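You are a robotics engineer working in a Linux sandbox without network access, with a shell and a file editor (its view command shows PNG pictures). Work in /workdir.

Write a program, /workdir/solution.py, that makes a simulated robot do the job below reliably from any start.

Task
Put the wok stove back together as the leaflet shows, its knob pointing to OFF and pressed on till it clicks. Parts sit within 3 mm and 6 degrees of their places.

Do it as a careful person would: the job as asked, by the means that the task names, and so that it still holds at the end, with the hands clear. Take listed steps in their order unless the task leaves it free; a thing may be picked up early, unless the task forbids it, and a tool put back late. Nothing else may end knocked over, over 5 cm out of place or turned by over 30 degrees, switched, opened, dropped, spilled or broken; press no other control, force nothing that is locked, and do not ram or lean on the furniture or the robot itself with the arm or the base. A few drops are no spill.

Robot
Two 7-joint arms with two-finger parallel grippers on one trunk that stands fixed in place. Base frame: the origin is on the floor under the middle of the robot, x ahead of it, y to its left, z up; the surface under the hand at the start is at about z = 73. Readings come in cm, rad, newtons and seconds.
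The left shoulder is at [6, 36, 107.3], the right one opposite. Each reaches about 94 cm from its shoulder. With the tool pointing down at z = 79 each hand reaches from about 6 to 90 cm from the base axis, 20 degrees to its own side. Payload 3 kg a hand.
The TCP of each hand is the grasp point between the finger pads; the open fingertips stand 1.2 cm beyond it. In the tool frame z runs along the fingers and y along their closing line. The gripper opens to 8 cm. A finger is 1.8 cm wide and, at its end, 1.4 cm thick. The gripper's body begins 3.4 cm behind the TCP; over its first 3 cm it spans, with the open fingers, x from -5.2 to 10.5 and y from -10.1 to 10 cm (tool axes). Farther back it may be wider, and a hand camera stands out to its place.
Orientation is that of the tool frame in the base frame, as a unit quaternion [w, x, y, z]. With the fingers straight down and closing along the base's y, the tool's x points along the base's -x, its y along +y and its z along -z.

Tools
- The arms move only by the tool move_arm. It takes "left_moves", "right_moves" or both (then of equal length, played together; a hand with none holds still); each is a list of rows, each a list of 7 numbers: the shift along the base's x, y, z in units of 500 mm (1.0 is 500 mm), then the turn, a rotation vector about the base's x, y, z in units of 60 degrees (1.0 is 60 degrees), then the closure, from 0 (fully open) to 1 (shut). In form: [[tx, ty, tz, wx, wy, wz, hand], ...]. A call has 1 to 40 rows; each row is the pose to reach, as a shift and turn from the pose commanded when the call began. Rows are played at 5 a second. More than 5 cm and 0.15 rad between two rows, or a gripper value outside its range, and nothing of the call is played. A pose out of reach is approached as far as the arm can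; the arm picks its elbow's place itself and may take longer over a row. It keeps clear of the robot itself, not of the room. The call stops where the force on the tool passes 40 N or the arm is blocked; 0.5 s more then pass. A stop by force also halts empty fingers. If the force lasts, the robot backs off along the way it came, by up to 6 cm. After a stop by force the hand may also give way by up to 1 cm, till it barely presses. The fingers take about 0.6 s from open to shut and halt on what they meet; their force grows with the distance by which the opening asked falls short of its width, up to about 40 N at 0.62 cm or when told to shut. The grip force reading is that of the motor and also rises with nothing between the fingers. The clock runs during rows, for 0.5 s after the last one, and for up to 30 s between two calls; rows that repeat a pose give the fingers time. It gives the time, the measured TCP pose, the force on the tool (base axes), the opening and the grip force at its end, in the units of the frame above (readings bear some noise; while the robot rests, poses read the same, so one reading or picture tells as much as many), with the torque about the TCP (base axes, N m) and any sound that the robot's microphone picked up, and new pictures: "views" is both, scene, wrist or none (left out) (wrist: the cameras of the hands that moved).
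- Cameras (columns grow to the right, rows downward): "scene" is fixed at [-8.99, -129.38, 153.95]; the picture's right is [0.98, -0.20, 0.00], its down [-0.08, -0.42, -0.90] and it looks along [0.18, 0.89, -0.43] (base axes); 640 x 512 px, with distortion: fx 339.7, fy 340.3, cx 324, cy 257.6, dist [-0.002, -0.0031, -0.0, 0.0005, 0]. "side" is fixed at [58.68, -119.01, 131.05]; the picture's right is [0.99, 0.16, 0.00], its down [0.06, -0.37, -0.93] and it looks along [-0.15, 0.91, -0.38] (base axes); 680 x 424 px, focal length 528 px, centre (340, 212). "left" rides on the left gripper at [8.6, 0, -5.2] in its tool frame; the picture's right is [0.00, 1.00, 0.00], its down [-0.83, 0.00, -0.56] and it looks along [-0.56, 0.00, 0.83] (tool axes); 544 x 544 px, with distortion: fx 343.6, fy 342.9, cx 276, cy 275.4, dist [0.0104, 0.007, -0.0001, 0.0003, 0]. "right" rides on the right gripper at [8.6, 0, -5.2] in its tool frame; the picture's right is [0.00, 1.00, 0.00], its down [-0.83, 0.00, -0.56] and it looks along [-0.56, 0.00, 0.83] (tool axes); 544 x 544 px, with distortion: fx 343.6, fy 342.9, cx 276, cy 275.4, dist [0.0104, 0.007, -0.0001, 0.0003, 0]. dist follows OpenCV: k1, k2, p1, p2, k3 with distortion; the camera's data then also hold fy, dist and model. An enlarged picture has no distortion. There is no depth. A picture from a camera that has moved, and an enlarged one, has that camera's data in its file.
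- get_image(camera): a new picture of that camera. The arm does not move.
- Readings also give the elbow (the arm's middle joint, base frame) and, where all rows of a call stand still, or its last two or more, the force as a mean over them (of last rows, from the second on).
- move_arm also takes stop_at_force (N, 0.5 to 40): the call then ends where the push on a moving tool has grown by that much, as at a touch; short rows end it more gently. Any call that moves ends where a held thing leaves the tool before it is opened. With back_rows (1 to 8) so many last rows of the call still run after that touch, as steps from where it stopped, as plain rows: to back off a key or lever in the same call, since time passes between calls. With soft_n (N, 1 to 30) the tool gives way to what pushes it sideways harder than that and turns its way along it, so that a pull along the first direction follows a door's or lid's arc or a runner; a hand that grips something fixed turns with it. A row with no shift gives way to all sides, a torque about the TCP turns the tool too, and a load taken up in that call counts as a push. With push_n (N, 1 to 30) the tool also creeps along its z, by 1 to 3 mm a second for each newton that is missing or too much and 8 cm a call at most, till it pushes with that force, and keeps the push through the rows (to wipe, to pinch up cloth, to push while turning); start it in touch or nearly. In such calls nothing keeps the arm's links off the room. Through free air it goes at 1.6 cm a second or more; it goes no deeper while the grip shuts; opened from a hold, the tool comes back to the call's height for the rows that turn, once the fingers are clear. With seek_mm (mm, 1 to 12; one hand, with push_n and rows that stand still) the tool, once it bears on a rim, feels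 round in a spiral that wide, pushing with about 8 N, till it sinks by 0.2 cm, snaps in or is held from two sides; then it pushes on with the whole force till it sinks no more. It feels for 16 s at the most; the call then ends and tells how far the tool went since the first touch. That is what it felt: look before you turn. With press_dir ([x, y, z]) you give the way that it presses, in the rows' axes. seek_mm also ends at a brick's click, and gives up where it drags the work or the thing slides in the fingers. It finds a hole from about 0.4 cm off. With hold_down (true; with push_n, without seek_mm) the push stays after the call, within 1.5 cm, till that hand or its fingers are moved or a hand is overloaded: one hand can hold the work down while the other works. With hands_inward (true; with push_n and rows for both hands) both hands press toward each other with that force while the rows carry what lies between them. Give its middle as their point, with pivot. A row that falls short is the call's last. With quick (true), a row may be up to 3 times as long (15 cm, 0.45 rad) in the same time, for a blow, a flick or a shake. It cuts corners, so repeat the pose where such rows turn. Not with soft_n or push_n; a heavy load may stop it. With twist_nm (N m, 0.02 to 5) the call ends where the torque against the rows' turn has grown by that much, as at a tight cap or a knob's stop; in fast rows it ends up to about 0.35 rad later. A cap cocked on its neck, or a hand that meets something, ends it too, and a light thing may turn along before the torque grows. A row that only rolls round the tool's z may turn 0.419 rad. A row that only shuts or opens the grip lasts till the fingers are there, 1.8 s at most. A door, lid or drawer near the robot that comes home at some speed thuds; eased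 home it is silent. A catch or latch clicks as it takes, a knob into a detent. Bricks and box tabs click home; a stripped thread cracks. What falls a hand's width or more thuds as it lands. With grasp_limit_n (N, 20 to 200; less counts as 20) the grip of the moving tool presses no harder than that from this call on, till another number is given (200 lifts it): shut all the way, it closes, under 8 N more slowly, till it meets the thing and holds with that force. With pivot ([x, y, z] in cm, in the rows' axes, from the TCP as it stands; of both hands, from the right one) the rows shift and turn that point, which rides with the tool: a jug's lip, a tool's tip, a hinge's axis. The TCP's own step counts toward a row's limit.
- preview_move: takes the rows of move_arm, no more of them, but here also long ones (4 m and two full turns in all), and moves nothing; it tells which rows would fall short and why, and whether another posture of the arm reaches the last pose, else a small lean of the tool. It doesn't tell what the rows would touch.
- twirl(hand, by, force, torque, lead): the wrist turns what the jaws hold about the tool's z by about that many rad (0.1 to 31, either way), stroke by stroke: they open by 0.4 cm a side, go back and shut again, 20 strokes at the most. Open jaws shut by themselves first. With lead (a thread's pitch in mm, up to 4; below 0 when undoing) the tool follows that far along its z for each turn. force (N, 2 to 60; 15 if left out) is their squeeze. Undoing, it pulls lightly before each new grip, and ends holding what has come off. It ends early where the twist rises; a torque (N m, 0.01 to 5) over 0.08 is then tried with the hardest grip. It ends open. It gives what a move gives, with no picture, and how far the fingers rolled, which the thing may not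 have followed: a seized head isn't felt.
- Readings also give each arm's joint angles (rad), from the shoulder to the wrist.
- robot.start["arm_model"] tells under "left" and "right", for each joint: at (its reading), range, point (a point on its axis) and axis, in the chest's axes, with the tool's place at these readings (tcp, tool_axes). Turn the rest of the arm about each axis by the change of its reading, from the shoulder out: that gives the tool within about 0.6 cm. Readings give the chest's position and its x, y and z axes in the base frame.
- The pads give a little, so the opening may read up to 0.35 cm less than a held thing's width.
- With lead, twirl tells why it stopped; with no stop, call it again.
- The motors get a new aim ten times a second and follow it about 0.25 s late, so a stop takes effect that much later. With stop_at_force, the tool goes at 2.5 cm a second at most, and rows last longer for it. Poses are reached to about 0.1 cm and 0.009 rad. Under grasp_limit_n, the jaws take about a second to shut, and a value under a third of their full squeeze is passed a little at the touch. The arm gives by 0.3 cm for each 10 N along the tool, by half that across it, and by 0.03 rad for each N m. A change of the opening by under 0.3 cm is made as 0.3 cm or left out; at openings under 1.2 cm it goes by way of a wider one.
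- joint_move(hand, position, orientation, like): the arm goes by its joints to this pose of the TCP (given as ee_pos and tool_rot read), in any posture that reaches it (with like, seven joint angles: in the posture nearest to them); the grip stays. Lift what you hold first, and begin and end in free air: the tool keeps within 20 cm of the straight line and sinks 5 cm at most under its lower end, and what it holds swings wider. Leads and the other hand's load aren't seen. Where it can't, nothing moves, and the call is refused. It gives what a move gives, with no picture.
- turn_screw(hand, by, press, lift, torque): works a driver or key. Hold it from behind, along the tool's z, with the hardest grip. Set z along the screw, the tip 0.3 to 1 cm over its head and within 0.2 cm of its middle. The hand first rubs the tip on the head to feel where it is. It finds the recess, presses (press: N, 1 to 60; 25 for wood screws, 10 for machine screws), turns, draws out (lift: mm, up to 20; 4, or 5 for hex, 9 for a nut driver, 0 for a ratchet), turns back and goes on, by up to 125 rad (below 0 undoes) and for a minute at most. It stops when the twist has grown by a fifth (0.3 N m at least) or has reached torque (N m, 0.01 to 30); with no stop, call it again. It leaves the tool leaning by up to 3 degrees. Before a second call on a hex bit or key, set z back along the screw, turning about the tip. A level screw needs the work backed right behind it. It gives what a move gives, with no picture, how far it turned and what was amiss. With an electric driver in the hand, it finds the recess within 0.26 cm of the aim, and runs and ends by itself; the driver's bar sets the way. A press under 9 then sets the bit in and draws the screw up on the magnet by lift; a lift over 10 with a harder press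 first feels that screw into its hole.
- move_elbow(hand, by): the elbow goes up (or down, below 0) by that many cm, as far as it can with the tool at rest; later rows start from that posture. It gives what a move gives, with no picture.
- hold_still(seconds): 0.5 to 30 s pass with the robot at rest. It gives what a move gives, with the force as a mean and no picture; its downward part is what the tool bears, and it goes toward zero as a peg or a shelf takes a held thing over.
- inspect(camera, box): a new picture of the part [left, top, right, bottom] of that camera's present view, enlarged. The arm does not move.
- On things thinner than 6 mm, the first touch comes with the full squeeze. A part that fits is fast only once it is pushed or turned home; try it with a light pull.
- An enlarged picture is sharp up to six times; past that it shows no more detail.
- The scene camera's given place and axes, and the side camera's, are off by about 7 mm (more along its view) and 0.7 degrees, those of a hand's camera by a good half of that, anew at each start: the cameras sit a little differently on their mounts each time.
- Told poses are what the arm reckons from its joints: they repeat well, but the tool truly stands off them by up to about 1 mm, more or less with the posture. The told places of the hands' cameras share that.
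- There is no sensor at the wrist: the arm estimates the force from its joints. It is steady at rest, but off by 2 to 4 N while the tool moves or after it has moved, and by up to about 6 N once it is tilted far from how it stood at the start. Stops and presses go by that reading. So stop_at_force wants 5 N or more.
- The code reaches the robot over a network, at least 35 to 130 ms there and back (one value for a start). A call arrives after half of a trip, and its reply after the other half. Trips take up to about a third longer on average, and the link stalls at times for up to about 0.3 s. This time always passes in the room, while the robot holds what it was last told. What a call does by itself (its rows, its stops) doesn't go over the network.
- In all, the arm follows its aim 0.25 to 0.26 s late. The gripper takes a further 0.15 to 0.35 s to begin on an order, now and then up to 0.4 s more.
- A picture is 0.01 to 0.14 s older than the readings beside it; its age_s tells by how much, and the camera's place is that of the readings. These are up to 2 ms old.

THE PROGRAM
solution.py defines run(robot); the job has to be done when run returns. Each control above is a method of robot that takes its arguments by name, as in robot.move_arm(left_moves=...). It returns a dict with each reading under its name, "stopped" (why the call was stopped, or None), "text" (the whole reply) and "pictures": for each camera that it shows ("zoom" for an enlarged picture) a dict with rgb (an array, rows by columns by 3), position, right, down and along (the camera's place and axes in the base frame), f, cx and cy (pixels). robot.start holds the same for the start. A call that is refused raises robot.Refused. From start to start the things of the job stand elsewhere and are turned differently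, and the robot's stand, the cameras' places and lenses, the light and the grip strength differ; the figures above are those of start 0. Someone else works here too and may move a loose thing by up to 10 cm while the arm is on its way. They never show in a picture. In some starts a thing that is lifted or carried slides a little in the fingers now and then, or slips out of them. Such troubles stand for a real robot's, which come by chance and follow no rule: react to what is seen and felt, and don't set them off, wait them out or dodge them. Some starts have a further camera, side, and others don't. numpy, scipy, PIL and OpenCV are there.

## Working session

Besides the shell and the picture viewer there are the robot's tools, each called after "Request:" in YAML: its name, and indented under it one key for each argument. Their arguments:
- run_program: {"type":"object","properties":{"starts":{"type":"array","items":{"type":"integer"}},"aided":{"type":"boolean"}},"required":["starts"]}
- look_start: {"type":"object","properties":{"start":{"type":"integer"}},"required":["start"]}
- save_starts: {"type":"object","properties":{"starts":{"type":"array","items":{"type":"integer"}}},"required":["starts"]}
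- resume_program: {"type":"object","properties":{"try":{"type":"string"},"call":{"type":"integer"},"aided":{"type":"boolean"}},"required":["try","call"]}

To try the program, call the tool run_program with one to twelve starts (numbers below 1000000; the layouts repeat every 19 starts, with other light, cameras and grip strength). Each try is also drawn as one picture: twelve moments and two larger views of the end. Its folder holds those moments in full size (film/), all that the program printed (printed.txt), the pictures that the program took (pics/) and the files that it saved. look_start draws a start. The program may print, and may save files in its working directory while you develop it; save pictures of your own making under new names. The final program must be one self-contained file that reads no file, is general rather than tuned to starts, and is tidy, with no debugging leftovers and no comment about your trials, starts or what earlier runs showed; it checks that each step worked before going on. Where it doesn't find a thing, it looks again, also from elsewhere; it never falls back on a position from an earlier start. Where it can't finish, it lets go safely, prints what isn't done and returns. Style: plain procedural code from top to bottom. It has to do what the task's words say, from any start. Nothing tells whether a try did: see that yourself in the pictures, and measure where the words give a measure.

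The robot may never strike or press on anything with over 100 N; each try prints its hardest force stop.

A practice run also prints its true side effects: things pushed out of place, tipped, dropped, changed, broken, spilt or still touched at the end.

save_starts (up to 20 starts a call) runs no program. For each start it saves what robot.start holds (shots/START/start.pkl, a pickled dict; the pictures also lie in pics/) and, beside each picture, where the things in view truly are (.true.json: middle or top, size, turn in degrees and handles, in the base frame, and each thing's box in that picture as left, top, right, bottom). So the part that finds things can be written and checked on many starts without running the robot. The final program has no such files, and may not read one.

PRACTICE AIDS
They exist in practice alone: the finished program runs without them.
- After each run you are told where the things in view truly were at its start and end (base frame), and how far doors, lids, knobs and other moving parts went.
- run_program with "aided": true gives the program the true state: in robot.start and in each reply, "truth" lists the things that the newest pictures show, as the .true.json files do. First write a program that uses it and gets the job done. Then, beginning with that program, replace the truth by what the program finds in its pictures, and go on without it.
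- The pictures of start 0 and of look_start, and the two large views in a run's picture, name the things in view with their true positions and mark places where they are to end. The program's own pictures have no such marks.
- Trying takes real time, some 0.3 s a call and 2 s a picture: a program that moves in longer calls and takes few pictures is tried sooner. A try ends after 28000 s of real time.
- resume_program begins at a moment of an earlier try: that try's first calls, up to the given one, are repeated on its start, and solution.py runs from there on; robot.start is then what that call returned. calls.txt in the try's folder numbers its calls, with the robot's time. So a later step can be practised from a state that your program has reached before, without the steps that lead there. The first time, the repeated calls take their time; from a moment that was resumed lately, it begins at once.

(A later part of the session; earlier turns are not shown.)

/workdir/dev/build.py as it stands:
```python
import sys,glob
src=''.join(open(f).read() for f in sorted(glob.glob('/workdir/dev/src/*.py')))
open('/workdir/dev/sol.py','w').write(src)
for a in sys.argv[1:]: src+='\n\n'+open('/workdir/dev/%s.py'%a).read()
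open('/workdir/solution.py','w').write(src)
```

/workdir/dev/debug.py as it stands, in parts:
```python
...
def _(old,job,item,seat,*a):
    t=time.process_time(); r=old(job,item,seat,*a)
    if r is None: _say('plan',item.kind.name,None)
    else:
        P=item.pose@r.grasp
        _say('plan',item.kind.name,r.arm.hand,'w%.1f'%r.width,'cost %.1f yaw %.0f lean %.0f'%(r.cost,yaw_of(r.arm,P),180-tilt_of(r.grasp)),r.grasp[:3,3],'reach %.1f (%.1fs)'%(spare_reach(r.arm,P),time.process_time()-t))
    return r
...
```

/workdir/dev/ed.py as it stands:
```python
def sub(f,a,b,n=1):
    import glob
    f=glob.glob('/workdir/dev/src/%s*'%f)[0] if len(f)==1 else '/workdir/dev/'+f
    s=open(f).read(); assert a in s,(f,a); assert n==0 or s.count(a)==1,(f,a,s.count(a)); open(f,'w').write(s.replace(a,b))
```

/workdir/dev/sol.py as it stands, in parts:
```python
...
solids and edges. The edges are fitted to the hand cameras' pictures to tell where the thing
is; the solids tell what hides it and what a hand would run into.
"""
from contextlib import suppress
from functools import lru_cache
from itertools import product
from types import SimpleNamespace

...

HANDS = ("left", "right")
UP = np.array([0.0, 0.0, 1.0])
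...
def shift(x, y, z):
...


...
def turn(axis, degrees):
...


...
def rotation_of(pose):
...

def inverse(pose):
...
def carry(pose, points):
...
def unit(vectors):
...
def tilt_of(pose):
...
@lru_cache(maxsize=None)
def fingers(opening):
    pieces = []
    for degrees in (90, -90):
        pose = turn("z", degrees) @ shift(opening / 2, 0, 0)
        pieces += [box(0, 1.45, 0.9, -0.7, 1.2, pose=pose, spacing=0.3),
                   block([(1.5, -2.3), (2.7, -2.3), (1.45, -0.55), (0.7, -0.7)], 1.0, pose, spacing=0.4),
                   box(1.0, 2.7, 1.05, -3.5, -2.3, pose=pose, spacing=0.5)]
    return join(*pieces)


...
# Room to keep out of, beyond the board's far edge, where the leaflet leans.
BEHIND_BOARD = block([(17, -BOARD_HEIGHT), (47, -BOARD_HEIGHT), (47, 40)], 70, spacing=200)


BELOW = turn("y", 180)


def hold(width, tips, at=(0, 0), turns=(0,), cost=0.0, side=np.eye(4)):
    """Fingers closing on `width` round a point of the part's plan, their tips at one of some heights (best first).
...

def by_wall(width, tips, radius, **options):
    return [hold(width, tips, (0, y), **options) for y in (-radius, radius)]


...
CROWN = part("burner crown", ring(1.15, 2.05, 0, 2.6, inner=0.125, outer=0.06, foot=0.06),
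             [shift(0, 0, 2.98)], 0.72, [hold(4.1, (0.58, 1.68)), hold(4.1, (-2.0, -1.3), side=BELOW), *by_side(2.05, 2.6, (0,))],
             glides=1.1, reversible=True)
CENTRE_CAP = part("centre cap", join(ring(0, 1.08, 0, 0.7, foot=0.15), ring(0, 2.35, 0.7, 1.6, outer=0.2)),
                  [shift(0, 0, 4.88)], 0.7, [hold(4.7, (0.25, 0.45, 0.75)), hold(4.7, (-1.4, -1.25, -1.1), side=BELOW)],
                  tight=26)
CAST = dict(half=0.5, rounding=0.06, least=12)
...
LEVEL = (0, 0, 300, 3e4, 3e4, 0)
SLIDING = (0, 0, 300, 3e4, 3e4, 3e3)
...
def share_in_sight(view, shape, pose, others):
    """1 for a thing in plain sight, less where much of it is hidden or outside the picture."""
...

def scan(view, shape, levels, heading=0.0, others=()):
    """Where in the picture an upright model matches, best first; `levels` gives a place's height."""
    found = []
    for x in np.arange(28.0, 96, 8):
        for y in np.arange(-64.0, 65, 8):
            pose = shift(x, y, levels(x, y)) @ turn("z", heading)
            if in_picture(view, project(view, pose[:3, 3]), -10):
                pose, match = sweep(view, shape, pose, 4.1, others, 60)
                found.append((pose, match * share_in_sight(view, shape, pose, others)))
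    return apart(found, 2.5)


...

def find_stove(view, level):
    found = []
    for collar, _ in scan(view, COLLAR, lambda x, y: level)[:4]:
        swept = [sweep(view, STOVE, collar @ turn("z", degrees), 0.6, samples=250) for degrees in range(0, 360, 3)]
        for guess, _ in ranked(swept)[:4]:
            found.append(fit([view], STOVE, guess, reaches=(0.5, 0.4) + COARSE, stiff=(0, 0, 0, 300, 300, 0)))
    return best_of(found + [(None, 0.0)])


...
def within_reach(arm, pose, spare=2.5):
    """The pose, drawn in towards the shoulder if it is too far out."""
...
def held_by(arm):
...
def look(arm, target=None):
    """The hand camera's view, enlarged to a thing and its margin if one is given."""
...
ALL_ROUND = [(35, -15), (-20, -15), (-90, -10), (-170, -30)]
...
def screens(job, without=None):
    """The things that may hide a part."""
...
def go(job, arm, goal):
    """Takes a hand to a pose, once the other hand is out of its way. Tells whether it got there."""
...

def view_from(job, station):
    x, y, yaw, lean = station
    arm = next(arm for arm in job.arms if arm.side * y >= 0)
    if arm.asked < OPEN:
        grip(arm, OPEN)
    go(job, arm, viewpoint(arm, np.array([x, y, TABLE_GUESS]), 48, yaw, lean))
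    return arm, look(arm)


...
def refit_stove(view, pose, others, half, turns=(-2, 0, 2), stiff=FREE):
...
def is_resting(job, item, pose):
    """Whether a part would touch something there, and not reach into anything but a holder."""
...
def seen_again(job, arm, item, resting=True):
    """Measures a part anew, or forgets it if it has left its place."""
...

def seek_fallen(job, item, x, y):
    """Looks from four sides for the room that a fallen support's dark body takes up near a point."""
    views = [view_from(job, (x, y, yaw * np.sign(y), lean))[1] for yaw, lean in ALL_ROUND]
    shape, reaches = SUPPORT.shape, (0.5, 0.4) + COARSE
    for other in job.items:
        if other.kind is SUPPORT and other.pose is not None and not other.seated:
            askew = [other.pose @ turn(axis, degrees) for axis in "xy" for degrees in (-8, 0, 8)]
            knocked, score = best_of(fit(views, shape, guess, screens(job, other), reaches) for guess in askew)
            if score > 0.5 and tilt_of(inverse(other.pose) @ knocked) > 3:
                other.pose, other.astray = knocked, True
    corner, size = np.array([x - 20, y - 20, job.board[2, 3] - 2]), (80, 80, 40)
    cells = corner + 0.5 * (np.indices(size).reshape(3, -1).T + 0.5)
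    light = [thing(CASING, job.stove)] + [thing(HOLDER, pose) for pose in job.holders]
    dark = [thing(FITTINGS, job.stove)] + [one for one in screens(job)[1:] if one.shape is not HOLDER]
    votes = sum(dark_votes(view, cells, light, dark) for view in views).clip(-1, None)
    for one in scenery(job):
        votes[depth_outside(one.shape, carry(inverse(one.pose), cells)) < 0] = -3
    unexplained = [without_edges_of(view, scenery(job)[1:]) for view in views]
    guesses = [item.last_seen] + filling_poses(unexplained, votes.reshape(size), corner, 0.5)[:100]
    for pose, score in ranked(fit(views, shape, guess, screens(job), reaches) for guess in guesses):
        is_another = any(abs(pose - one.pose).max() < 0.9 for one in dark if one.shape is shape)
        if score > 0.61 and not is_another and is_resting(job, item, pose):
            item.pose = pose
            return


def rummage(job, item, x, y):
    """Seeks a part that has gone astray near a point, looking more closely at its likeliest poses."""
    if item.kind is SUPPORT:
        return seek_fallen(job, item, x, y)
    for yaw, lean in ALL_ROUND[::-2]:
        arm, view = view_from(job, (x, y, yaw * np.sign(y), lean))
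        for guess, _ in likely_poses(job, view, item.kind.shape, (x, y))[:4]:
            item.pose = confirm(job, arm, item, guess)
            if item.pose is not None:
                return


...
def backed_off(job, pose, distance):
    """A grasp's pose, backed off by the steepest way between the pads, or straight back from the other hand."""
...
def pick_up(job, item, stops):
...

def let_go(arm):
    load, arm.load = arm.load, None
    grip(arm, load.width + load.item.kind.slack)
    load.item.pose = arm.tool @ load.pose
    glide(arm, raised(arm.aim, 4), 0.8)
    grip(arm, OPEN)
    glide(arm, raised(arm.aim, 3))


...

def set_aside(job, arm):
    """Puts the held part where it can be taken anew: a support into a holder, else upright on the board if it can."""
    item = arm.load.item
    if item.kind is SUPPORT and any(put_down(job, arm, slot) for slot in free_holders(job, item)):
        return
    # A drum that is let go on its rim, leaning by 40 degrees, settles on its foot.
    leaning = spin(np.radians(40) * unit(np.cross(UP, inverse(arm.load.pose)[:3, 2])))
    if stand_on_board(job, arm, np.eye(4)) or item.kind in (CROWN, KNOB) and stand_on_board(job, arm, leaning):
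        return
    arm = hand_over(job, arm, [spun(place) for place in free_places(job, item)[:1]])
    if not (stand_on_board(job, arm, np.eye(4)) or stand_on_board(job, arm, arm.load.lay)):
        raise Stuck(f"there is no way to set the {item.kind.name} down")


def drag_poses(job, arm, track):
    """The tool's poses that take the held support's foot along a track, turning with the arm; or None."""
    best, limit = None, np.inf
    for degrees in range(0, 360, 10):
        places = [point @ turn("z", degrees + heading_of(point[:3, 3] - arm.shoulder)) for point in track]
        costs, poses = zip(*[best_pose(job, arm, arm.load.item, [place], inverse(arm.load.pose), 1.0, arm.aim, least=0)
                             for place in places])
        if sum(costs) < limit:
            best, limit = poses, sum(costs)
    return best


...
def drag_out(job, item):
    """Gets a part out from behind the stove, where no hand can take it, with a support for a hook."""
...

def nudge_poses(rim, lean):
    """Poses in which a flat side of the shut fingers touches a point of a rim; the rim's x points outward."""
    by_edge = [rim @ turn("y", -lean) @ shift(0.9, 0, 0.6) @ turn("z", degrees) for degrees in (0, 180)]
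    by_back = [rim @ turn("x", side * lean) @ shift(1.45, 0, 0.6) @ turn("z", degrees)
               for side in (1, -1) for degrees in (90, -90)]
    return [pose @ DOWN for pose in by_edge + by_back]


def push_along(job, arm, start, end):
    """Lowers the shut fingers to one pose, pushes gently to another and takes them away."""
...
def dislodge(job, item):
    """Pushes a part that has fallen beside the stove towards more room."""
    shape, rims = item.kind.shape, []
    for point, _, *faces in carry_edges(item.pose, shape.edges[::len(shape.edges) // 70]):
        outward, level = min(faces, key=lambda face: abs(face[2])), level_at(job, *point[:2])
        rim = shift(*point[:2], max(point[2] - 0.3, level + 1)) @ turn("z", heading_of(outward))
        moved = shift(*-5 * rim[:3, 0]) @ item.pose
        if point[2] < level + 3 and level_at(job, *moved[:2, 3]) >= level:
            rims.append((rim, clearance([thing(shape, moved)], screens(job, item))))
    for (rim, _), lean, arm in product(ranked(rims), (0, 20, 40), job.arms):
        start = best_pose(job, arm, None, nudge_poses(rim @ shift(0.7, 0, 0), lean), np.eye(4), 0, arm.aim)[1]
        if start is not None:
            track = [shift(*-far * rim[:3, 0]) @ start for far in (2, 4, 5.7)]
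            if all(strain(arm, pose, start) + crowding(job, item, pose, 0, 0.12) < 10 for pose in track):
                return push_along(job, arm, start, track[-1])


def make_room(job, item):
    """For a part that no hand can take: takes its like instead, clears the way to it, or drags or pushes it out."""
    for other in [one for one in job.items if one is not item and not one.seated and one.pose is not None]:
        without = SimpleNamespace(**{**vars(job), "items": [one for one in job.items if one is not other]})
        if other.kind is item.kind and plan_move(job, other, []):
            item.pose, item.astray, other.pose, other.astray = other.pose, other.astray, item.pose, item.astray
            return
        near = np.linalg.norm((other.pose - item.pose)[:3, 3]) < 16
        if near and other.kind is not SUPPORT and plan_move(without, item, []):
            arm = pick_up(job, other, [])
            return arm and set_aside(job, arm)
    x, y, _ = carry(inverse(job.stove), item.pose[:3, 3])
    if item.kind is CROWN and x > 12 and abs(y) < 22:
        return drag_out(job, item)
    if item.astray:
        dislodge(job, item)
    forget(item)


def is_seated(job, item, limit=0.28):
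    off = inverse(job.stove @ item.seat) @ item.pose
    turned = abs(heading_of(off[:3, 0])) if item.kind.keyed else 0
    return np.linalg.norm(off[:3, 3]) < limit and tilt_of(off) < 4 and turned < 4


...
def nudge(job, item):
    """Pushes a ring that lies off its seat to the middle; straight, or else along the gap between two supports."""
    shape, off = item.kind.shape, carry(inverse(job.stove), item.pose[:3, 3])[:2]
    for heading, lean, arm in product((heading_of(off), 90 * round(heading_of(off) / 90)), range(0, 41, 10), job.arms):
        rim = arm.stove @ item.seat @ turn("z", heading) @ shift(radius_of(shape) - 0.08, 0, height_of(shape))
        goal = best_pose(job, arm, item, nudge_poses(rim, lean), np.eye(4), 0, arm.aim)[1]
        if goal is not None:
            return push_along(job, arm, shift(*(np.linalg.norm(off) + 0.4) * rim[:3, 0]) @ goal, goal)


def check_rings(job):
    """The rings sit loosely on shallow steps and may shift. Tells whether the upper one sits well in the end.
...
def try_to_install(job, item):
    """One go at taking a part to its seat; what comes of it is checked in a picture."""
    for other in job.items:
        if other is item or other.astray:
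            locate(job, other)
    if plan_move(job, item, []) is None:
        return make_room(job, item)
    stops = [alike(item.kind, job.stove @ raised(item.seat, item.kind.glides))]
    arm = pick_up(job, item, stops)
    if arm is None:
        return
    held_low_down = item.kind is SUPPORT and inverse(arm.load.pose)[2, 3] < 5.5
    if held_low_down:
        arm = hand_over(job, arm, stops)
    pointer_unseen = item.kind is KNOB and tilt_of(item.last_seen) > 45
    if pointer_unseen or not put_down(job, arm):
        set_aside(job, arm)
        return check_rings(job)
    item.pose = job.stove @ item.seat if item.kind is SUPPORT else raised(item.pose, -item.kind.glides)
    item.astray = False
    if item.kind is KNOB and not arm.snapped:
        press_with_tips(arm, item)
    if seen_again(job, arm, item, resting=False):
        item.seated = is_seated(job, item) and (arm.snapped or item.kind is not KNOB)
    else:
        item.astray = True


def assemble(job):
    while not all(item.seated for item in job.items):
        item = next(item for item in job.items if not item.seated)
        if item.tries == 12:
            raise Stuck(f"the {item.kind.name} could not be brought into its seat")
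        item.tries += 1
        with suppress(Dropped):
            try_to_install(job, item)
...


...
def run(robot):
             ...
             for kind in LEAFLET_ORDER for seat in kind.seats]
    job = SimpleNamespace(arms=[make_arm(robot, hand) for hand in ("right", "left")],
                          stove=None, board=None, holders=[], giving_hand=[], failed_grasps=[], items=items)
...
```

View /tmp/a.png

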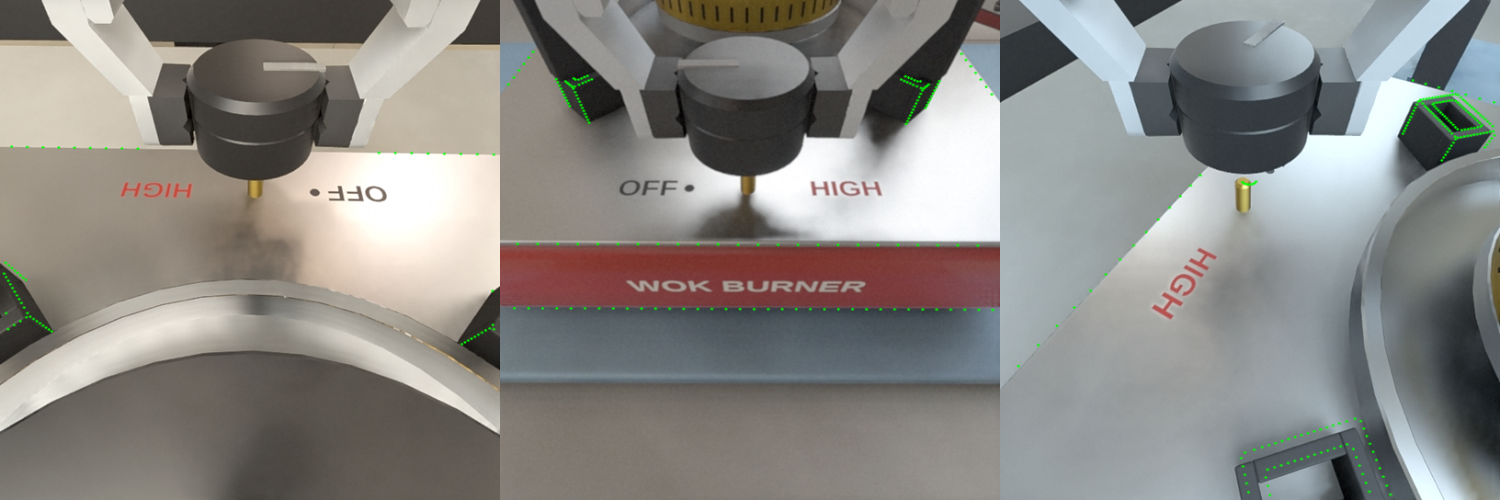

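```bash
cd /workdir/dev && python3 - <<'EOF'
from ed import sub
sub('g','''    """Measures the stove in the same camera and posture as the held part, so that their errors cancel."""
    stove, score = refit_stove(look(arm), arm.stove, screens(job)[1:] + held_by(arm), 0.6, (0,), SLIDING)
    job.stove = stove if score > 0.5 else arm.stove
''','''    """Measures the stove in the same camera and posture as the held part, so that their errors cancel.

    One view tells its heading poorly, so that is changed only if the stove has clearly been pushed.
    """
    view, others = look(arm), screens(job)[1:] + held_by(arm)
    stove, score = refit_stove(view, arm.stove, others, 0.6, (0,), SLIDING)
    if score < 0.65:
        pushed, better = refit_stove(view, arm.stove, others, 3, range(-6, 7, 2), LEVEL)
        if better > max(score + 0.12, 0.65):
            stove, score, push = pushed, better, pushed @ inverse(arm.stove)
            for each in job.arms:
                each.stove = push @ each.stove
    job.stove = stove if score > 0.5 else arm.stove
''')
sub('e','''    return pose if not resting or is_resting(job, item, pose) else None
''','''    nearer = unit(view.camera[:3, 3] - pose[:3, 3])
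    depths = [shift(*far * nearer) @ pose for far in ((0, 0.45, -0.45) if item.astray else (0,))]
    return next((pose for pose in depths if not resting or is_resting(job, item, pose)), None)
''')
sub('e','''ALL_ROUND = [(35, -15), (-20, -15), (-90, -10), (-170, -30)]
''','''ALL_ROUND = [(35, -15), (-20, -15), (-90, -10), (-170, -30)]

# The same for a round part: from above, then aslant for one that lies on its side.
ABOVE_AND_ASLANT = [(-170, -30), (-20, -15), (0, 10), (-80, 10)]
''')
sub('e','''    for yaw, lean in ALL_ROUND[::-2]:''','''    for yaw, lean in ABOVE_AND_ASLANT:''')
EOF
python3 build.py debug laytest
```

```text
(no output)
```

Request:
run_program:
  starts: [28]

```text
start 28: the program ran to its end; ended at 696 s after 412 calls; force stops 0; side effects: none; picture: runs/065_start28/film.png
truly, at the start (base frame, cm): drip pan middle [73.2, 37.6, 75.0], turned 14.0 degrees; burner base middle [77.8, -12.5, 76.5], turned -90.0 degrees; flame ring middle [76.0, -27.4, 74.9], turned -4.0 degrees; ring cap middle [63.8, -25.5, 74.9], turned -90.0 degrees; burner crown middle [66.3, -12.5, 75.5], turned -90.0 degrees; centre cap middle [52.5, -10.4, 75.0], turned -32.0 degrees; wok support middle [58.6, 44.0, 78.8], turned 0.0 degrees; wok support middle [58.6, 38.5, 78.8], turned 0.0 degrees; wok support middle [58.6, 33.0, 78.8], turned 0.0 degrees; wok support middle [58.6, 27.5, 78.8], turned 0.0 degrees; gas knob middle [45.3, -18.6, 74.2], turned -124.0 degrees; wok stove middle [67.9, 8.0, 78.6], turned -90.0 degrees; blue draining board middle [67.3, 8.0, 74.5], turned -90.0 degrees; stove leaflet middle [94.3, -22.0, 86.3], turned -90.0 degrees
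truly, at the end (base frame, cm): drip pan middle [69.2, 8.0, 82.0], turned 19.0 degrees; burner base middle [69.1, 8.0, 83.6], turned -90.0 degrees; flame ring middle [69.1, 8.0, 84.3], turned -7.0 degrees; ring cap middle [69.2, 8.0, 85.0], turned -93.0 degrees; burner crown middle [69.1, 8.0, 85.5], turned 158.0 degrees; centre cap middle [69.1, 8.0, 86.9], turned -32.0 degrees; wok support middle [58.6, 44.0, 78.8], turned 0.0 degrees; wok support middle [58.6, 38.5, 78.8], turned 0.0 degrees; wok support middle [58.6, 33.0, 78.8], turned 0.0 degrees; wok support middle [58.6, 27.5, 78.8], turned 0.0 degrees; gas knob middle [56.1, 8.0, 82.5], turned -89.0 degrees; green tray middle [42.3, -68.5, 74.5], turned -90.0 degrees
```

```bash
cd /workdir/runs; awk '/DROPPED on purpose/{c=1} c' 065_start28/log.txt | grep -v -E " stove |press|measure centre|plan centre|ring cap|check_rings" | cut -c1-150 | head -70
```

```text
[225 355s] DROPPED on purpose burner crown [52.17 28.04 77.46]
[231 371s]   measure burner crown [0.86, 0.88] OK [47.47 28.39 72.91] t0.5 h-70.2 moved [ 0.08 -0.   -1.93] 171.5deg
[233 376s]   measure burner crown [0.87] OK [47.46 28.44 72.89] t0.5 h-70.2 moved [-0.01  0.04 -0.02] 0.5deg
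[233 376s] END rummage burner crown [52.17 28.04] [47.46 28.44 72.89] t0.5 h-70.2 4s
[233 376s] plan burner crown left w4.1 cost 1.1 yaw -10 lean 0 [0.   0.   1.78] reach 36.4 (0.2s)
[233 376s] plan burner crown left w4.1 cost 1.3 yaw -10 lean 0 [0.   0.   1.78] reach 36.4 (0.3s)
[237 385s]   measure burner crown [0.82] OK [47.48 28.37 73.05] t0.1 h-70.2 moved [ 0.02 -0.07  0.16] 0.4deg
[237 385s] plan burner crown left w4.1 cost 0.2 yaw -10 lean 0 [0.   0.   1.78] reach 36.5 (0.2s)
[240 390s]   measure burner crown [0.89] OK [47.48 28.35 73.04] t0.0 h-70.3 moved [ 0.   -0.02 -0.01] 0.0deg
[244 397s] PICKED burner crown 4.0
[247 403s]   measure burner crown [0.94] OK [68.98  7.94 88.03] t0.2 h-70.3 moved [-0.02 -0.05  0.01] 0.1deg
[251 406s]   measure burner crown [0.94] OK [69.15  7.92 87.  ] t0.2 h-70.3 moved [-0.01 -0.   -0.03] 0.0deg
[254 410s] lower short -0.11 off [ 0.02  0.   -0.11] yaw -10 reach 11.6
[259 416s]   measure burner crown [0.91] OK [69.16  7.91 84.22] t0.0 h-70.2 moved [ 0.02 -0.01  0.14] 0.1deg
[259 416s] SEATED burner crown [ 0.02 -0.03  0.03] t0.0 h-70.2
[272 441s] PICKED centre cap 4.55
[298 469s] lower short 0.03 off [ 0.03 -0.01  0.03] yaw 31 reach 3.9
[303 475s] SEATED centre cap [ 0.05  0.01 -0.  ] t0.5 h0.3
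[306 478s] plan gas knob right w3.8 cost 0.0 yaw -4 lean 0 [-0.    0.    1.55] reach 35.6 (0.1s)
[306 478s] plan gas knob right w3.8 cost 0.3 yaw -4 lean 0 [-0.    0.    1.55] reach 35.6 (0.4s)
[309 484s]   measure gas knob [0.93] OK [ 45.33 -18.63  73.  ] t0.4 h56.2 moved [ 0.01 -0.01  0.04] 0.5deg
[309 484s] plan gas knob right w3.8 cost 0.2 yaw -4 lean 0 [0.   0.   1.55] reach 35.8 (0.4s)
[312 489s]   measure gas knob [0.89] OK [ 45.34 -18.63  73.01] t0.6 h56.0 moved [ 0.01 -0.    0.01] 0.1deg
[316 496s] PICKED gas knob 3.74
[324 518s] DROPPED on purpose gas knob [ 54.98 -10.36  77.32]
[327 522s]   measure gas knob [0.32, 0.38, 0.35] NO [ 54.56 -11.41  72.52] t42.8 h-165.2 moved [ 0.17 -0.19 -0.26] 11.3deg
[328 522s]   measure gas knob [0.28, 0.32, 0.32] NO [ 51.49 -10.85  72.35] t43.0 h-34.0 moved [-1.46 -0.46  0.05] 33.1deg
[329 522s]   measure gas knob [0.32, 0.31, 0.26] NO [ 51.75 -10.93  75.85] t47.1 h-16.2 moved [-0.15  0.29  0.19] 9.5deg
[330 522s]   measure gas knob [0.23, 0.36, 0.42] NO [ 53.12 -10.96  74.92] t138.5 h81.5 moved [-0.19  1.46  1.24] 124.7deg
[334 534s]   measure gas knob [0.25, 0.24, 0.23] NO [ 53.66 -10.56  76.21] t164.0 h-89.6 moved [0.14 0.01 0.26] 8.3deg
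[335 534s]   measure gas knob [0.25, 0.42, 0.26] NO [54.08 -8.5  75.44] t96.2 h158.1 moved [ 0.93  1.09 -0.98] 24.3deg
[336 534s]   measure gas knob [0.18, 0.26, 0.23] NO [53.82 -9.46 73.96] t62.2 h-111.6 moved [ 0.08 -1.52 -0.32] 14.2deg
[337 534s]   measure gas knob [0.21, 0.83, 0.44] OK [ 54.83 -10.32  75.58] t89.7 h102.2 moved [-0.27  0.65 -1.62] 34.1deg
[339 540s]   measure gas knob [0.82, 0.45] OK [ 54.9  -10.44  75.62] t89.8 h101.9 moved [ 0.22 -0.07 -0.38] 0.1deg
[339 540s] END rummage gas knob [ 54.98 -10.36] [ 54.9  -10.44  75.62] t89.8 h101.9 10s
[339 540s] plan gas knob left w2.4 cost 24.5 yaw -79 lean 90 [-1.2 -0.   1.2] reach 9.4 (5.2s)
[339 540s] plan gas knob None
[339 540s] plan gas knob left w2.4 cost 24.5 yaw -79 lean 90 [-1.2 -0.   1.2] reach 9.4 (4.7s)
[344 569s]   measure gas knob [0.96, 0.63] OK [ 54.67 -10.51  76.07] t89.8 h101.6 moved [-0.24 -0.07  0.45] 0.2deg
[344 569s] plan gas knob None
[344 569s] plan gas knob left w3.8 cost 5.9 yaw -170 lean 30 [0.   0.   1.84] reach 17.8 (2.1s)
[348 586s]   measure gas knob [0.89, 0.67] OK [ 54.66 -10.47  76.02] t89.6 h102.3 moved [-0.01  0.04 -0.05] 0.2deg
[352 594s] PICKED gas knob 3.72
[352 594s] BEGIN set_aside
[352 594s] BEGIN stand_on_board
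[355 605s] STOP stopped in row 19 (left hand): the force on the tool changed by as much as was asked; the commanded pose now lies on the row's line, a
[359 611s] END stand_on_board True
[359 611s] END set_aside None
[365 624s] plan gas knob right w3.8 cost 0.0 yaw -0 lean 0 [-0.   -0.    1.55] reach 26.0 (0.2s)
[365 624s] plan gas knob right w3.8 cost 1.5 yaw 90 lean 0 [-0.   -0.    1.55] reach 26.0 (0.9s)
[368 631s]   measure gas knob [0.88, 0.72] OK [ 56.38 -17.95  74.2 ] t0.5 h-82.1 moved [0.06 0.07 0.02] 0.3deg
[368 631s] plan gas knob right w3.8 cost 1.6 yaw 28 lean 0 [0.   0.   1.55] reach 26.0 (1.1s)
[371 637s]   measure gas knob [0.92, 0.67] OK [ 56.42 -17.99  74.23] t0.6 h-81.4 moved [ 0.04 -0.04  0.03] 0.6deg
[375 644s] PICKED gas knob 3.8
[379 653s]   measure gas knob [0.79] OK [56.06  8.   84.59] t1.1 h89.2 moved [-0.07  0.08 -0.03] 0.8deg
[383 656s]   measure gas knob [0.78] OK [56.15  7.91 83.59] t0.4 h90.3 moved [ 0.   -0.   -0.05] 0.1deg
[390 664s] STOP stopped in row 8 (right hand): the force on the tool changed by as much as was asked; the commanded pose now lies on the row's line, a
[399 672s] SOUND heard snap
[400 673s] lower short -0.11 off [ 0.02  0.08 -0.11] yaw 201 reach 14.0
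[405 680s]   measure gas knob [0.82] OK [56.06  7.98 81.31] t0.5 h91.4 moved [ 0.02 -0.01  0.1 ] 0.4deg
[405 680s] SEATED gas knob [ 0.    0.07 -0.02] t0.5 h1.3
[412 696s] cpu 91
```

```bash
cd /workdir/dev && cp -r src src_v12 && awk 'length>120{print FILENAME":"FNR": "length": "$0}' src/*.py; python3 -m pyflakes sol.py 2>&1 | head; python3 - <<'EOF'
import re,ast
s=open('sol.py').read(); t=ast.parse(s)
names=[n.name for n in t.body if isinstance(n,ast.FunctionDef)]+[x.id for n in t.body if isinstance(n,ast.Assign) for x in n.targets if isinstance(x,ast.Name)]
print('unused:',[n for n in names if len(re.findall(r'\b%s\b'%n,s))<2])
print('no doc:',[n.name for n in t.body if isinstance(n,ast.FunctionDef) and not ast.get_docstring(n) and len(ast.unparse(n).split('\n'))>5])
EOF
```

```text
src/a_geometry.py:246: 121: def part(name, shape, seats, entry, holds, slack=0.8, keyed=False, tight=0, glides=0.0, reversible=False, standing=None):
src/a_geometry.py:295: 122:                 by_wall(2.42, (0.25, 0.45, 0.7), 4.19) + by_wall(2.42, (-1.2, -1.05, -0.9), 4.19, side=BELOW), slack=0.34)
src/a_geometry.py:297: 130:              [shift(0, 0, 2.98)], 0.72, [hold(4.1, (0.58, 1.68)), hold(4.1, (-2.0, -1.3), side=BELOW), *by_side(2.05, 2.6, (0,))],
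src/e_find.py:18: 127: CHECK_VIEWS = [(0, -25, 0), (0, 25, 6), (65, 0, -7), (-65, 0, 7), (-160, -30, -6), (-110, -15, 0), (-35, 10, -6), (35, -10, 6)]
src/e_find.py:157: 123:     if pose is None or tilt_of(pose) > 42 and not item.astray or share_in_sight(view, item.kind.shape, pose, others) < 0.4:
src/f_plan.py:65: 123:     failures = sum(np.linalg.norm((pose - failed)[:3, 3]) < 1 and np.linalg.norm(rotation_of(pose @ inverse(failed))) < 0.3
src/f_plan.py:97: 121:                 best, limit = SimpleNamespace(arm=arm, grasp=inverse(item.pose) @ pick, width=way.width, cost=cost), cost
src/g_work.py:14: 121:         if not (go(job, arm, within_reach(arm, backed_off(job, planned, distance), 0.4)) and seen_again(job, arm, item)):
python3.13: No module named pyflakes
unused: ['HANDS']
no doc: ['fingers', 'find_stove', 'view_from', 'locate_stove', 'let_go', 'assemble', 'run']
```

```bash
cd /workdir/dev && python3 - <<'EOF'
from ed import sub
sub('a','''is; the solids tell what hides it and what a hand would run into.
"""''','''is; the solids tell what hides it and what a hand would run into.

First the stove is found and both hand cameras are checked against it. Then each part in turn is
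found, gripped, measured in the fingers, lowered into its seat and checked there in a picture.
A part that has been moved or has slipped away is sought again and taken anew.
"""''')
sub('a','HANDS = ("left", "right")','HANDS = ("right", "left")')
sub('g','for hand in ("right", "left")]','for hand in HANDS]')
sub('a','''def part(name, shape, seats, entry, holds, slack=0.8, keyed=False, tight=0, glides=0.0, reversible=False, standing=None):''',
'''def part(name, shape, seats, entry, holds,
         slack=0.8, keyed=False, tight=0, glides=0.0, reversible=False, standing=None):''')
sub('a','''def fingers(opening):
''','''def fingers(opening):
    """Pads, knees and links of both fingers, in the tool frame."""
''')
sub('a','''def by_wall(width, tips, radius, **options):
''','''def by_wall(width, tips, radius, **options):
    """Holds on a ring's wall, with one finger inside it."""
''')
sub('a','''(-1.2, -1.05, -0.9), 4.19, side=BELOW), slack=0.34)''','''(-1.2, -1.05, -0.9), 4.19, side=BELOW),
                slack=0.34)''')
sub('a','''[shift(0, 0, 2.98)], 0.72, [hold(4.1, (0.58, 1.68))''','''[shift(0, 0, 2.98)], 0.72,
             [hold(4.1, (0.58, 1.68))''')
sub('a','''[shift(0, 0, 4.88)], 0.7, [hold(4.7, (0.25, 0.45, 0.75)), hold(4.7, (-1.4, -1.25, -1.1), side=BELOW)],
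                  tight=26)''','''[shift(0, 0, 4.88)], 0.7,
                  [hold(4.7, (0.25, 0.45, 0.75)), hold(4.7, (-1.4, -1.25, -1.1), side=BELOW)], tight=26)''')
sub('a','''70, spacing=200)


BELOW = turn("y", 180)
''','''70, spacing=200)


# ---------------------------------------------------------------- the parts and the ways to hold them

BELOW = turn("y", 180)
''')
sub('c','''def find_stove(view, level):
''','''def find_stove(view, level):
    """The stove's pose and how well it matches: first its collar is sought, then its heading."""
''')
sub('e','''(65, 0, -7), (-65, 0, 7), (-160''','''(65, 0, -7), (-65, 0, 7),
               (-160''')
sub('e','''def view_from(job, station):
''','''def view_from(job, station):
    """Takes a wide view with the hand on the station's side. Gives that arm and the view."""
''')
sub('e','''    if pose is None or tilt_of(pose) > 42 and not item.astray or share_in_sight(view, item.kind.shape, pose, others) < 0.4:
        return None
''','''    if pose is None or share_in_sight(view, item.kind.shape, pose, others) < 0.4:
        return None
    if tilt_of(pose) > 42 and not item.astray:
        return None
''')
sub('f','''    failures = sum(np.linalg.norm((pose - failed)[:3, 3]) < 1 and np.linalg.norm(rotation_of(pose @ inverse(failed))) < 0.3
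                   for failed in job.failed_grasps)
''','''    changes = [inverse(failed) @ pose for failed in job.failed_grasps]
    failures = sum(np.linalg.norm(one[:3, 3]) < 1 and np.linalg.norm(rotation_of(one)) < 0.3 for one in changes)
''')
sub('f','''                best, limit = SimpleNamespace(arm=arm, grasp=inverse(item.pose) @ pick, width=way.width, cost=cost), cost
''','''                best, limit = SimpleNamespace(arm=arm, grasp=inverse(item.pose) @ pick, width=way.width), cost
''')
sub('g','''        if not (go(job, arm, within_reach(arm, backed_off(job, planned, distance), 0.4)) and seen_again(job, arm, item)):
''','''        stand_off = within_reach(arm, backed_off(job, planned, distance), 0.4)
        if not (go(job, arm, stand_off) and seen_again(job, arm, item)):
''')
sub('g','''def let_go(arm):
''','''def let_go(arm):
    """Opens the fingers just enough to clear the part, and wide only once they are above it."""
''')
sub('g','''def assemble(job):
''','''def assemble(job):
    """Works on the first part in the leaflet's order that isn't seated, till all are."""
''')
sub('g','''            arm = pick_up(job, other, [])
            return arm and set_aside(job, arm)
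    x, y, _ = carry(inverse(job.stove), item.pose[:3, 3])
    if item.kind is CROWN and x > 12 and abs(y) < 22:
        return drag_out(job, item)
''','''            arm = pick_up(job, other, [])
            if arm:
                set_aside(job, arm)
            return
    x, y, _ = carry(inverse(job.stove), item.pose[:3, 3])
    if item.kind is CROWN and x > 12 and abs(y) < 22:
        drag_out(job, item)
        return
''')
sub('g','''                return push_along(job, arm, start, track[-1])
''','''                push_along(job, arm, start, track[-1])
                return
''')
sub('g','''            return push_along(job, arm, shift(*(np.linalg.norm(off) + 0.4) * rim[:3, 0]) @ goal, goal)
''','''            push_along(job, arm, shift(*(np.linalg.norm(off) + 0.4) * rim[:3, 0]) @ goal, goal)
            return
''')
sub('g','''        return make_room(job, item)
''','''        make_room(job, item)
        return
''')
sub('g','''        set_aside(job, arm)
        return check_rings(job)
''','''        set_aside(job, arm)
        check_rings(job)
        return
''')
sub('e','''        return seek_fallen(job, item, x, y)
''','''        seek_fallen(job, item, x, y)
        return
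''')
sub('g','''def nudge_poses(rim, lean):''','''def nudge_poses(rim, lean):''')
sub('g','''def drag_poses(job, arm, track):''','''# ---------------------------------------------------------------- parts that no hand can take

def drag_poses(job, arm, track):''')
sub('g','''def is_seated(job, item, limit=0.28):''','''# ---------------------------------------------------------------- the job

def is_seated(job, item, limit=0.28):''')
sub('c','''def scan(view, shape''','''def scan(view, shape''')
sub('debug.py',"'cost %.1f yaw %.0f lean %.0f'%(r.cost,","'cost %.1f yaw %.0f lean %.0f'%(0,")
EOF
python3 build.py debug laytest && awk 'length>120' sol.py; python3 -c "import sol"; grep -n "^# ----" sol.py; head -c 1500 src/c_search.py | head -8; grep -n "^def " src/c_search.py | head -3
```

```text
25:# ---------------------------------------------------------------- poses
83:# ---------------------------------------------------------------- models
240:# ---------------------------------------------------------------- the parts and the ways to hold them
330:# ---------------------------------------------------------------- pictures
697:# ---------------------------------------------------------------- arms
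895:# ---------------------------------------------------------------- finding things
1192:# ---------------------------------------------------------------- planning
1305:# ---------------------------------------------------------------- handling the parts
1512:# ---------------------------------------------------------------- parts that no hand can take
1626:# ---------------------------------------------------------------- the job


def ranked(results):
    return sorted(results, key=lambda result: -result[1])


def best_of(results):
    return ranked(results)[0]
3:def ranked(results):
7:def best_of(results):
11:def apart(results, distance):
```

Request:
run_program:
  starts: [25]

```text
start 25: the program ran to its end; ended at 765 s after 426 calls; force stops 0; side effects: none; picture: runs/066_start25/film.png
truly, at the start (base frame, cm): drip pan middle [86.8, 32.9, 75.0], turned 107.0 degrees; burner base middle [82.8, -17.5, 76.5], turned -90.0 degrees; flame ring middle [82.8, -30.5, 74.9], turned -90.0 degrees; ring cap middle [68.8, -30.5, 74.9], turned -90.0 degrees; burner crown middle [73.4, -15.3, 75.5], turned 25.0 degrees; centre cap middle [51.5, -17.3, 73.8], turned -69.0 degrees; wok support middle [63.6, 39.0, 78.8], turned 0.0 degrees; wok support middle [63.6, 33.5, 78.8], turned 0.0 degrees; wok support middle [63.6, 28.0, 78.8], turned 0.0 degrees; wok support middle [63.6, 22.5, 78.8], turned 0.0 degrees; gas knob middle [53.4, -26.4, 74.8], turned 58.0 degrees; wok stove middle [72.9, 3.0, 78.6], turned -90.0 degrees; blue draining board middle [72.3, 3.0, 74.5], turned -90.0 degrees
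truly, at the end (base frame, cm): drip pan middle [74.2, 3.0, 82.0], turned 95.0 degrees; burner base middle [74.1, 3.0, 83.6], turned -90.0 degrees; flame ring middle [74.0, 3.0, 84.3], turned -90.0 degrees; ring cap middle [74.1, 3.0, 85.0], turned -90.0 degrees; burner crown middle [74.1, 3.0, 85.5], turned 65.0 degrees; centre cap middle [74.1, 3.0, 86.9], turned -72.0 degrees; wok support middle [63.6, 39.0, 78.8], turned 0.0 degrees; wok support middle [63.6, 33.5, 78.8], turned 0.0 degrees; wok support middle [63.6, 28.0, 78.8], turned 0.0 degrees; wok support middle [63.6, 22.5, 78.8], turned 0.0 degrees; gas knob middle [61.1, 3.0, 82.5], turned -90.0 degrees
```

```bash
cd /workdir/runs && cat > ../dev/lay.sh <<'EOF'
for d in "$@"; do echo "== $d"; awk '/DROPPED on purpose/{c=1} c' $d/log.txt | grep -E "DROPPED|END rummage|PICK|END (stand|hand|disl|push|unw)|SEATED (gas|burner)|plan .* None|passed its limit|cpu" | sed -e 's/\[[0-9]* \([0-9]*s\)\]/\1/' -e 's/burner //; s/gas //' | grep -v centre | cut -c1-90 | tr '\n' ';' | cut -c1-1500; echo; cat $d/printed.txt; done
EOF
sh ../dev/lay.sh 066_start25
```

```text
== 066_start25
333s DROPPED on purpose crown [ 57.58 -18.06  77.42];342s END rummage crown [ 57.58 -18.06] [ 52.97 -17.42  74.24] t32.7 h46.0 4s;362s PICKED crown 4.04;384s SEATED crown [ 0.08 -0.01  0.09] t0.2 h31.2;469s PICKED knob 3.68;485s DROPPED on purpose knob [58.66 26.77 77.35];523s END rummage knob [58.66 26.77] [58.35 26.5  76.  ] t89.7 h93.1 12s;523s plan knob None;545s plan knob None;562s END unwind None;570s PICK FAILED knob None;570s plan knob None;584s plan knob None;604s PICKED knob 3.68;604s END stand_on_board False;623s END stand_on_board True;653s plan knob None;660s PICK FAILED knob None;678s PICKED knob 3.76;681s DROPPED at [76.62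 23.97 90.26] t179.4 h159.3 picked at [80.76 29.53 75.79];694s END rummage knob [76.62 23.97] [78.38 26.68 74.2 ] t0.2 h-140.5 3s;715s PICKED knob 3.8;743s SEATED knob [-0.03  0.05 -0.08] t0.5 h0.2;765s cpu 121;
```

Request:
run_program:
  starts: [20,22,26,30,33]

```text
start 20: the program ran to its end; ended at 772 s after 445 calls; force stops 0; side effects: none; picture: runs/067_start20/film.png
truly, at the start (base frame, cm): drip pan middle [79.8, 38.3, 75.0], turned -118.0 degrees; burner base middle [82.8, -17.5, 76.5], turned -90.0 degrees; flame ring middle [82.8, -30.5, 74.9], turned -90.0 degrees; ring cap middle [68.8, -30.5, 74.9], turned -90.0 degrees; burner crown middle [71.3, -17.5, 75.5], turned -90.0 degrees; centre cap middle [52.3, 2.2, 73.8], turned 167.0 degrees; wok support middle [63.6, 39.0, 78.8], turned 0.0 degrees; wok support middle [63.6, 33.5, 78.8], turned 0.0 degrees; wok support middle [63.6, 28.0, 78.8], turned 0.0 degrees; wok support middle [63.6, 22.5, 78.8], turned 0.0 degrees; gas knob middle [59.2, -33.0, 75.4], turned 15.0 degrees; wok stove middle [72.9, 3.0, 78.6], turned -90.0 degrees
truly, at the end (base frame, cm): drip pan middle [74.8, 3.7, 82.0], turned -125.0 degrees; burner base middle [74.8, 3.7, 83.6], turned -93.0 degrees; flame ring middle [74.7, 3.8, 84.3], turned -94.0 degrees; ring cap middle [74.8, 3.7, 85.0], turned -94.0 degrees; burner crown middle [74.8, 3.7, 85.5], turned 79.0 degrees; centre cap middle [74.8, 3.7, 86.9], turned 164.0 degrees; wok support middle [63.6, 39.0, 78.8], turned 0.0 degrees; wok support middle [63.6, 33.5, 78.8], turned -1.0 degrees; wok support middle [63.6, 28.0, 78.8], turned 0.0 degrees; wok support middle [63.6, 22.5, 78.8], turned 0.0 degrees; gas knob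 middle [61.9, 4.6, 82.5], turned -93.0 degrees

start 22: the program ran to its end; ended at 897 s after 451 calls; force stops 0; side effects: none; picture: runs/067_start22/film.png
truly, at the start (base frame, cm): drip pan middle [82.8, 24.6, 75.0], turned -32.0 degrees; burner base middle [77.8, -22.5, 76.5], turned -90.0 degrees; flame ring middle [75.2, -37.0, 74.9], turned -26.0 degrees; ring cap middle [59.8, -43.4, 74.5], turned -19.0 degrees; burner crown middle [67.5, -21.7, 75.5], turned 74.0 degrees; centre cap middle [48.9, -8.7, 74.0], turned 120.0 degrees; wok support middle [58.6, 34.0, 78.8], turned 0.0 degrees; wok support middle [58.6, 28.5, 78.8], turned 0.0 degrees; wok support middle [58.6, 23.0, 78.8], turned 0.0 degrees; wok support middle [58.6, 17.5, 78.8], turned 0.0 degrees; gas knob middle [53.3, -29.0, 75.4], turned 5.0 degrees; wok stove middle [67.9, -2.0, 78.6], turned -90.0 degrees; blue draining board middle [67.3, -2.0, 74.5], turned -90.0 degrees
truly, at the end (base frame, cm): drip pan middle [69.2, -2.0, 82.0], turned -26.0 degrees; burner base middle [69.1, -2.0, 83.6], turned -90.0 degrees; flame ring middle [69.1, -2.0, 84.3], turned -27.0 degrees; ring cap middle [69.2, -1.9, 85.0], turned -4.0 degrees; burner crown middle [69.1, -2.0, 85.5], turned 21.0 degrees; centre cap middle [69.2, -1.9, 86.9], turned 121.0 degrees; wok support middle [58.6, 34.0, 78.8], turned 0.0 degrees; wok support middle [58.6, 28.5, 78.8], turned 0.0 degrees; wok support middle [58.6, 23.1, 78.8], turned -4.0 degrees; wok support middle [58.6, 17.2, 78.8], turned 0.0 degrees; gas knob middle [56.1, -2.0, 82.5], turned -90.0 degrees

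start 26: the program ran to its end; ended at 697 s after 395 calls; force stops 0; side effects: none; picture: runs/067_start26/film.png
truly, at the start (base frame, cm): drip pan middle [81.6, 40.1, 75.0], turned 118.0 degrees; burner base middle [82.8, -17.5, 76.5], turned -90.0 degrees; flame ring middle [82.8, -30.5, 74.9], turned -90.0 degrees; ring cap middle [68.8, -30.5, 74.9], turned -90.0 degrees; burner crown middle [71.3, -17.5, 75.5], turned -90.0 degrees; centre cap middle [50.1, -16.6, 73.8], turned -161.0 degrees; wok support middle [63.6, 39.0, 78.8], turned 0.0 degrees; wok support middle [63.6, 33.5, 78.8], turned 0.0 degrees; wok support middle [63.6, 28.0, 78.8], turned 0.0 degrees; wok support middle [63.6, 22.5, 78.8], turned 0.0 degrees; gas knob middle [56.3, -26.0, 75.4], turned 23.0 degrees; wok stove middle [72.9, 3.0, 78.6], turned -90.0 degrees; blue draining board middle [72.3, 3.0, 74.5], turned -90.0 degrees
truly, at the end (base frame, cm): drip pan middle [74.1, 3.0, 82.0], turned 123.0 degrees; burner base middle [74.1, 3.0, 83.6], turned -90.0 degrees; flame ring middle [74.1, 3.0, 84.3], turned -90.0 degrees; ring cap middle [74.1, 3.0, 85.0], turned -90.0 degrees; burner crown middle [74.1, 3.0, 85.5], turned -90.0 degrees; centre cap middle [74.1, 3.0, 86.9], turned -161.0 degrees; wok support middle [63.6, 39.0, 78.8], turned 0.0 degrees; wok support middle [63.6, 33.5, 78.8], turned 0.0 degrees; wok support middle [63.6, 28.0, 78.8], turned 0.0 degrees; wok support middle [63.6, 22.5, 78.8], turned 0.0 degrees; gas knob middle [61.1, 3.0, 82.5], turned -90.0 degrees

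start 30: the program ran to its end; ended at 979 s after 454 calls; force stops 0; side effects: none; picture: runs/067_start30/film.png
truly, at the start (base frame, cm): drip pan middle [80.9, 41.5, 75.0], turned 93.0 degrees; burner base middle [77.8, -12.5, 76.5], turned -90.0 degrees; flame ring middle [76.5, -28.0, 74.9], turned 9.0 degrees; ring cap middle [61.5, -25.5, 74.9], turned -113.0 degrees; burner crown middle [66.3, -12.5, 75.5], turned -90.0 degrees; centre cap middle [54.3, -13.8, 75.0], turned -88.0 degrees; wok support middle [58.6, 44.0, 78.8], turned 0.0 degrees; wok support middle [58.6, 38.5, 78.8], turned 0.0 degrees; wok support middle [58.6, 33.0, 78.8], turned 0.0 degrees; wok support middle [58.6, 27.5, 78.8], turned 0.0 degrees; gas knob middle [48.2, -28.1, 74.2], turned 139.0 degrees; wok stove middle [67.9, 8.0, 78.6], turned -90.0 degrees; blue draining board middle [67.3, 8.0, 74.5], turned -90.0 degrees
truly, at the end (base frame, cm): drip pan middle [69.0, 8.0, 82.0], turned 97.0 degrees; burner base middle [69.1, 8.1, 83.6], turned -90.0 degrees; flame ring middle [69.1, 8.0, 84.3], turned 9.0 degrees; ring cap middle [69.1, 8.0, 85.0], turned -113.0 degrees; burner crown middle [69.1, 8.0, 85.5], turned 101.0 degrees; centre cap middle [69.1, 8.0, 86.9], turned -89.0 degrees; wok support middle [58.6, 44.0, 78.8], turned 0.0 degrees; wok support middle [58.6, 38.5, 78.8], turned 0.0 degrees; wok support middle [58.6, 33.0, 78.8], turned 0.0 degrees; wok support middle [58.6, 27.5, 78.8], turned 0.0 degrees; gas knob middle [56.1, 8.0, 82.5], turned -89.0 degrees; green tray middle [42.3, -68.5, 74.5], turned -90.0 degrees

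start 33: the program ran to its end; ended at 769 s after 428 calls; force stops 0; side effects: none; picture: runs/067_start33/film.png
truly, at the start (base frame, cm): drip pan middle [76.8, 33.9, 75.0], turned -122.0 degrees; burner base middle [77.8, -22.5, 76.5], turned -90.0 degrees; flame ring middle [77.8, -35.5, 74.9], turned -90.0 degrees; ring cap middle [63.8, -35.5, 74.9], turned -90.0 degrees; burner crown middle [66.3, -22.5, 75.5], turned -90.0 degrees; centre cap middle [49.0, -6.6, 74.0], turned -88.0 degrees; wok support middle [58.6, 34.0, 78.8], turned 0.0 degrees; wok support middle [58.6, 28.5, 78.8], turned 0.0 degrees; wok support middle [58.6, 23.0, 78.8], turned 0.0 degrees; wok support middle [58.6, 17.5, 78.8], turned 0.0 degrees; gas knob middle [46.6, -28.6, 74.2], turned 144.0 degrees; wok stove middle [67.9, -2.0, 78.6], turned -90.0 degrees; blue draining board middle [67.3, -2.0, 74.5], turned -90.0 degrees; stove leaflet middle [94.3, -32.0, 86.3], turned -90.0 degrees
truly, at the end (base frame, cm): drip pan middle [69.1, -2.0, 82.0], turned -124.0 degrees; burner base middle [69.1, -2.0, 83.6], turned -90.0 degrees; flame ring middle [69.2, -2.0, 84.3], turned -90.0 degrees; ring cap middle [69.2, -2.0, 85.0], turned -88.0 degrees; burner crown middle [69.1, -2.0, 85.5], turned -142.0 degrees; centre cap middle [69.1, -2.0, 86.9], turned -103.0 degrees; wok support middle [58.6, 34.0, 78.8], turned 0.0 degrees; wok support middle [58.6, 28.5, 78.8], turned 0.0 degrees; wok support middle [58.6, 23.0, 78.8], turned 0.0 degrees; wok support middle [58.6, 17.5, 78.8], turned 0.0 degrees; gas knob middle [56.1, -2.0, 82.5], turned -91.0 degrees
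```

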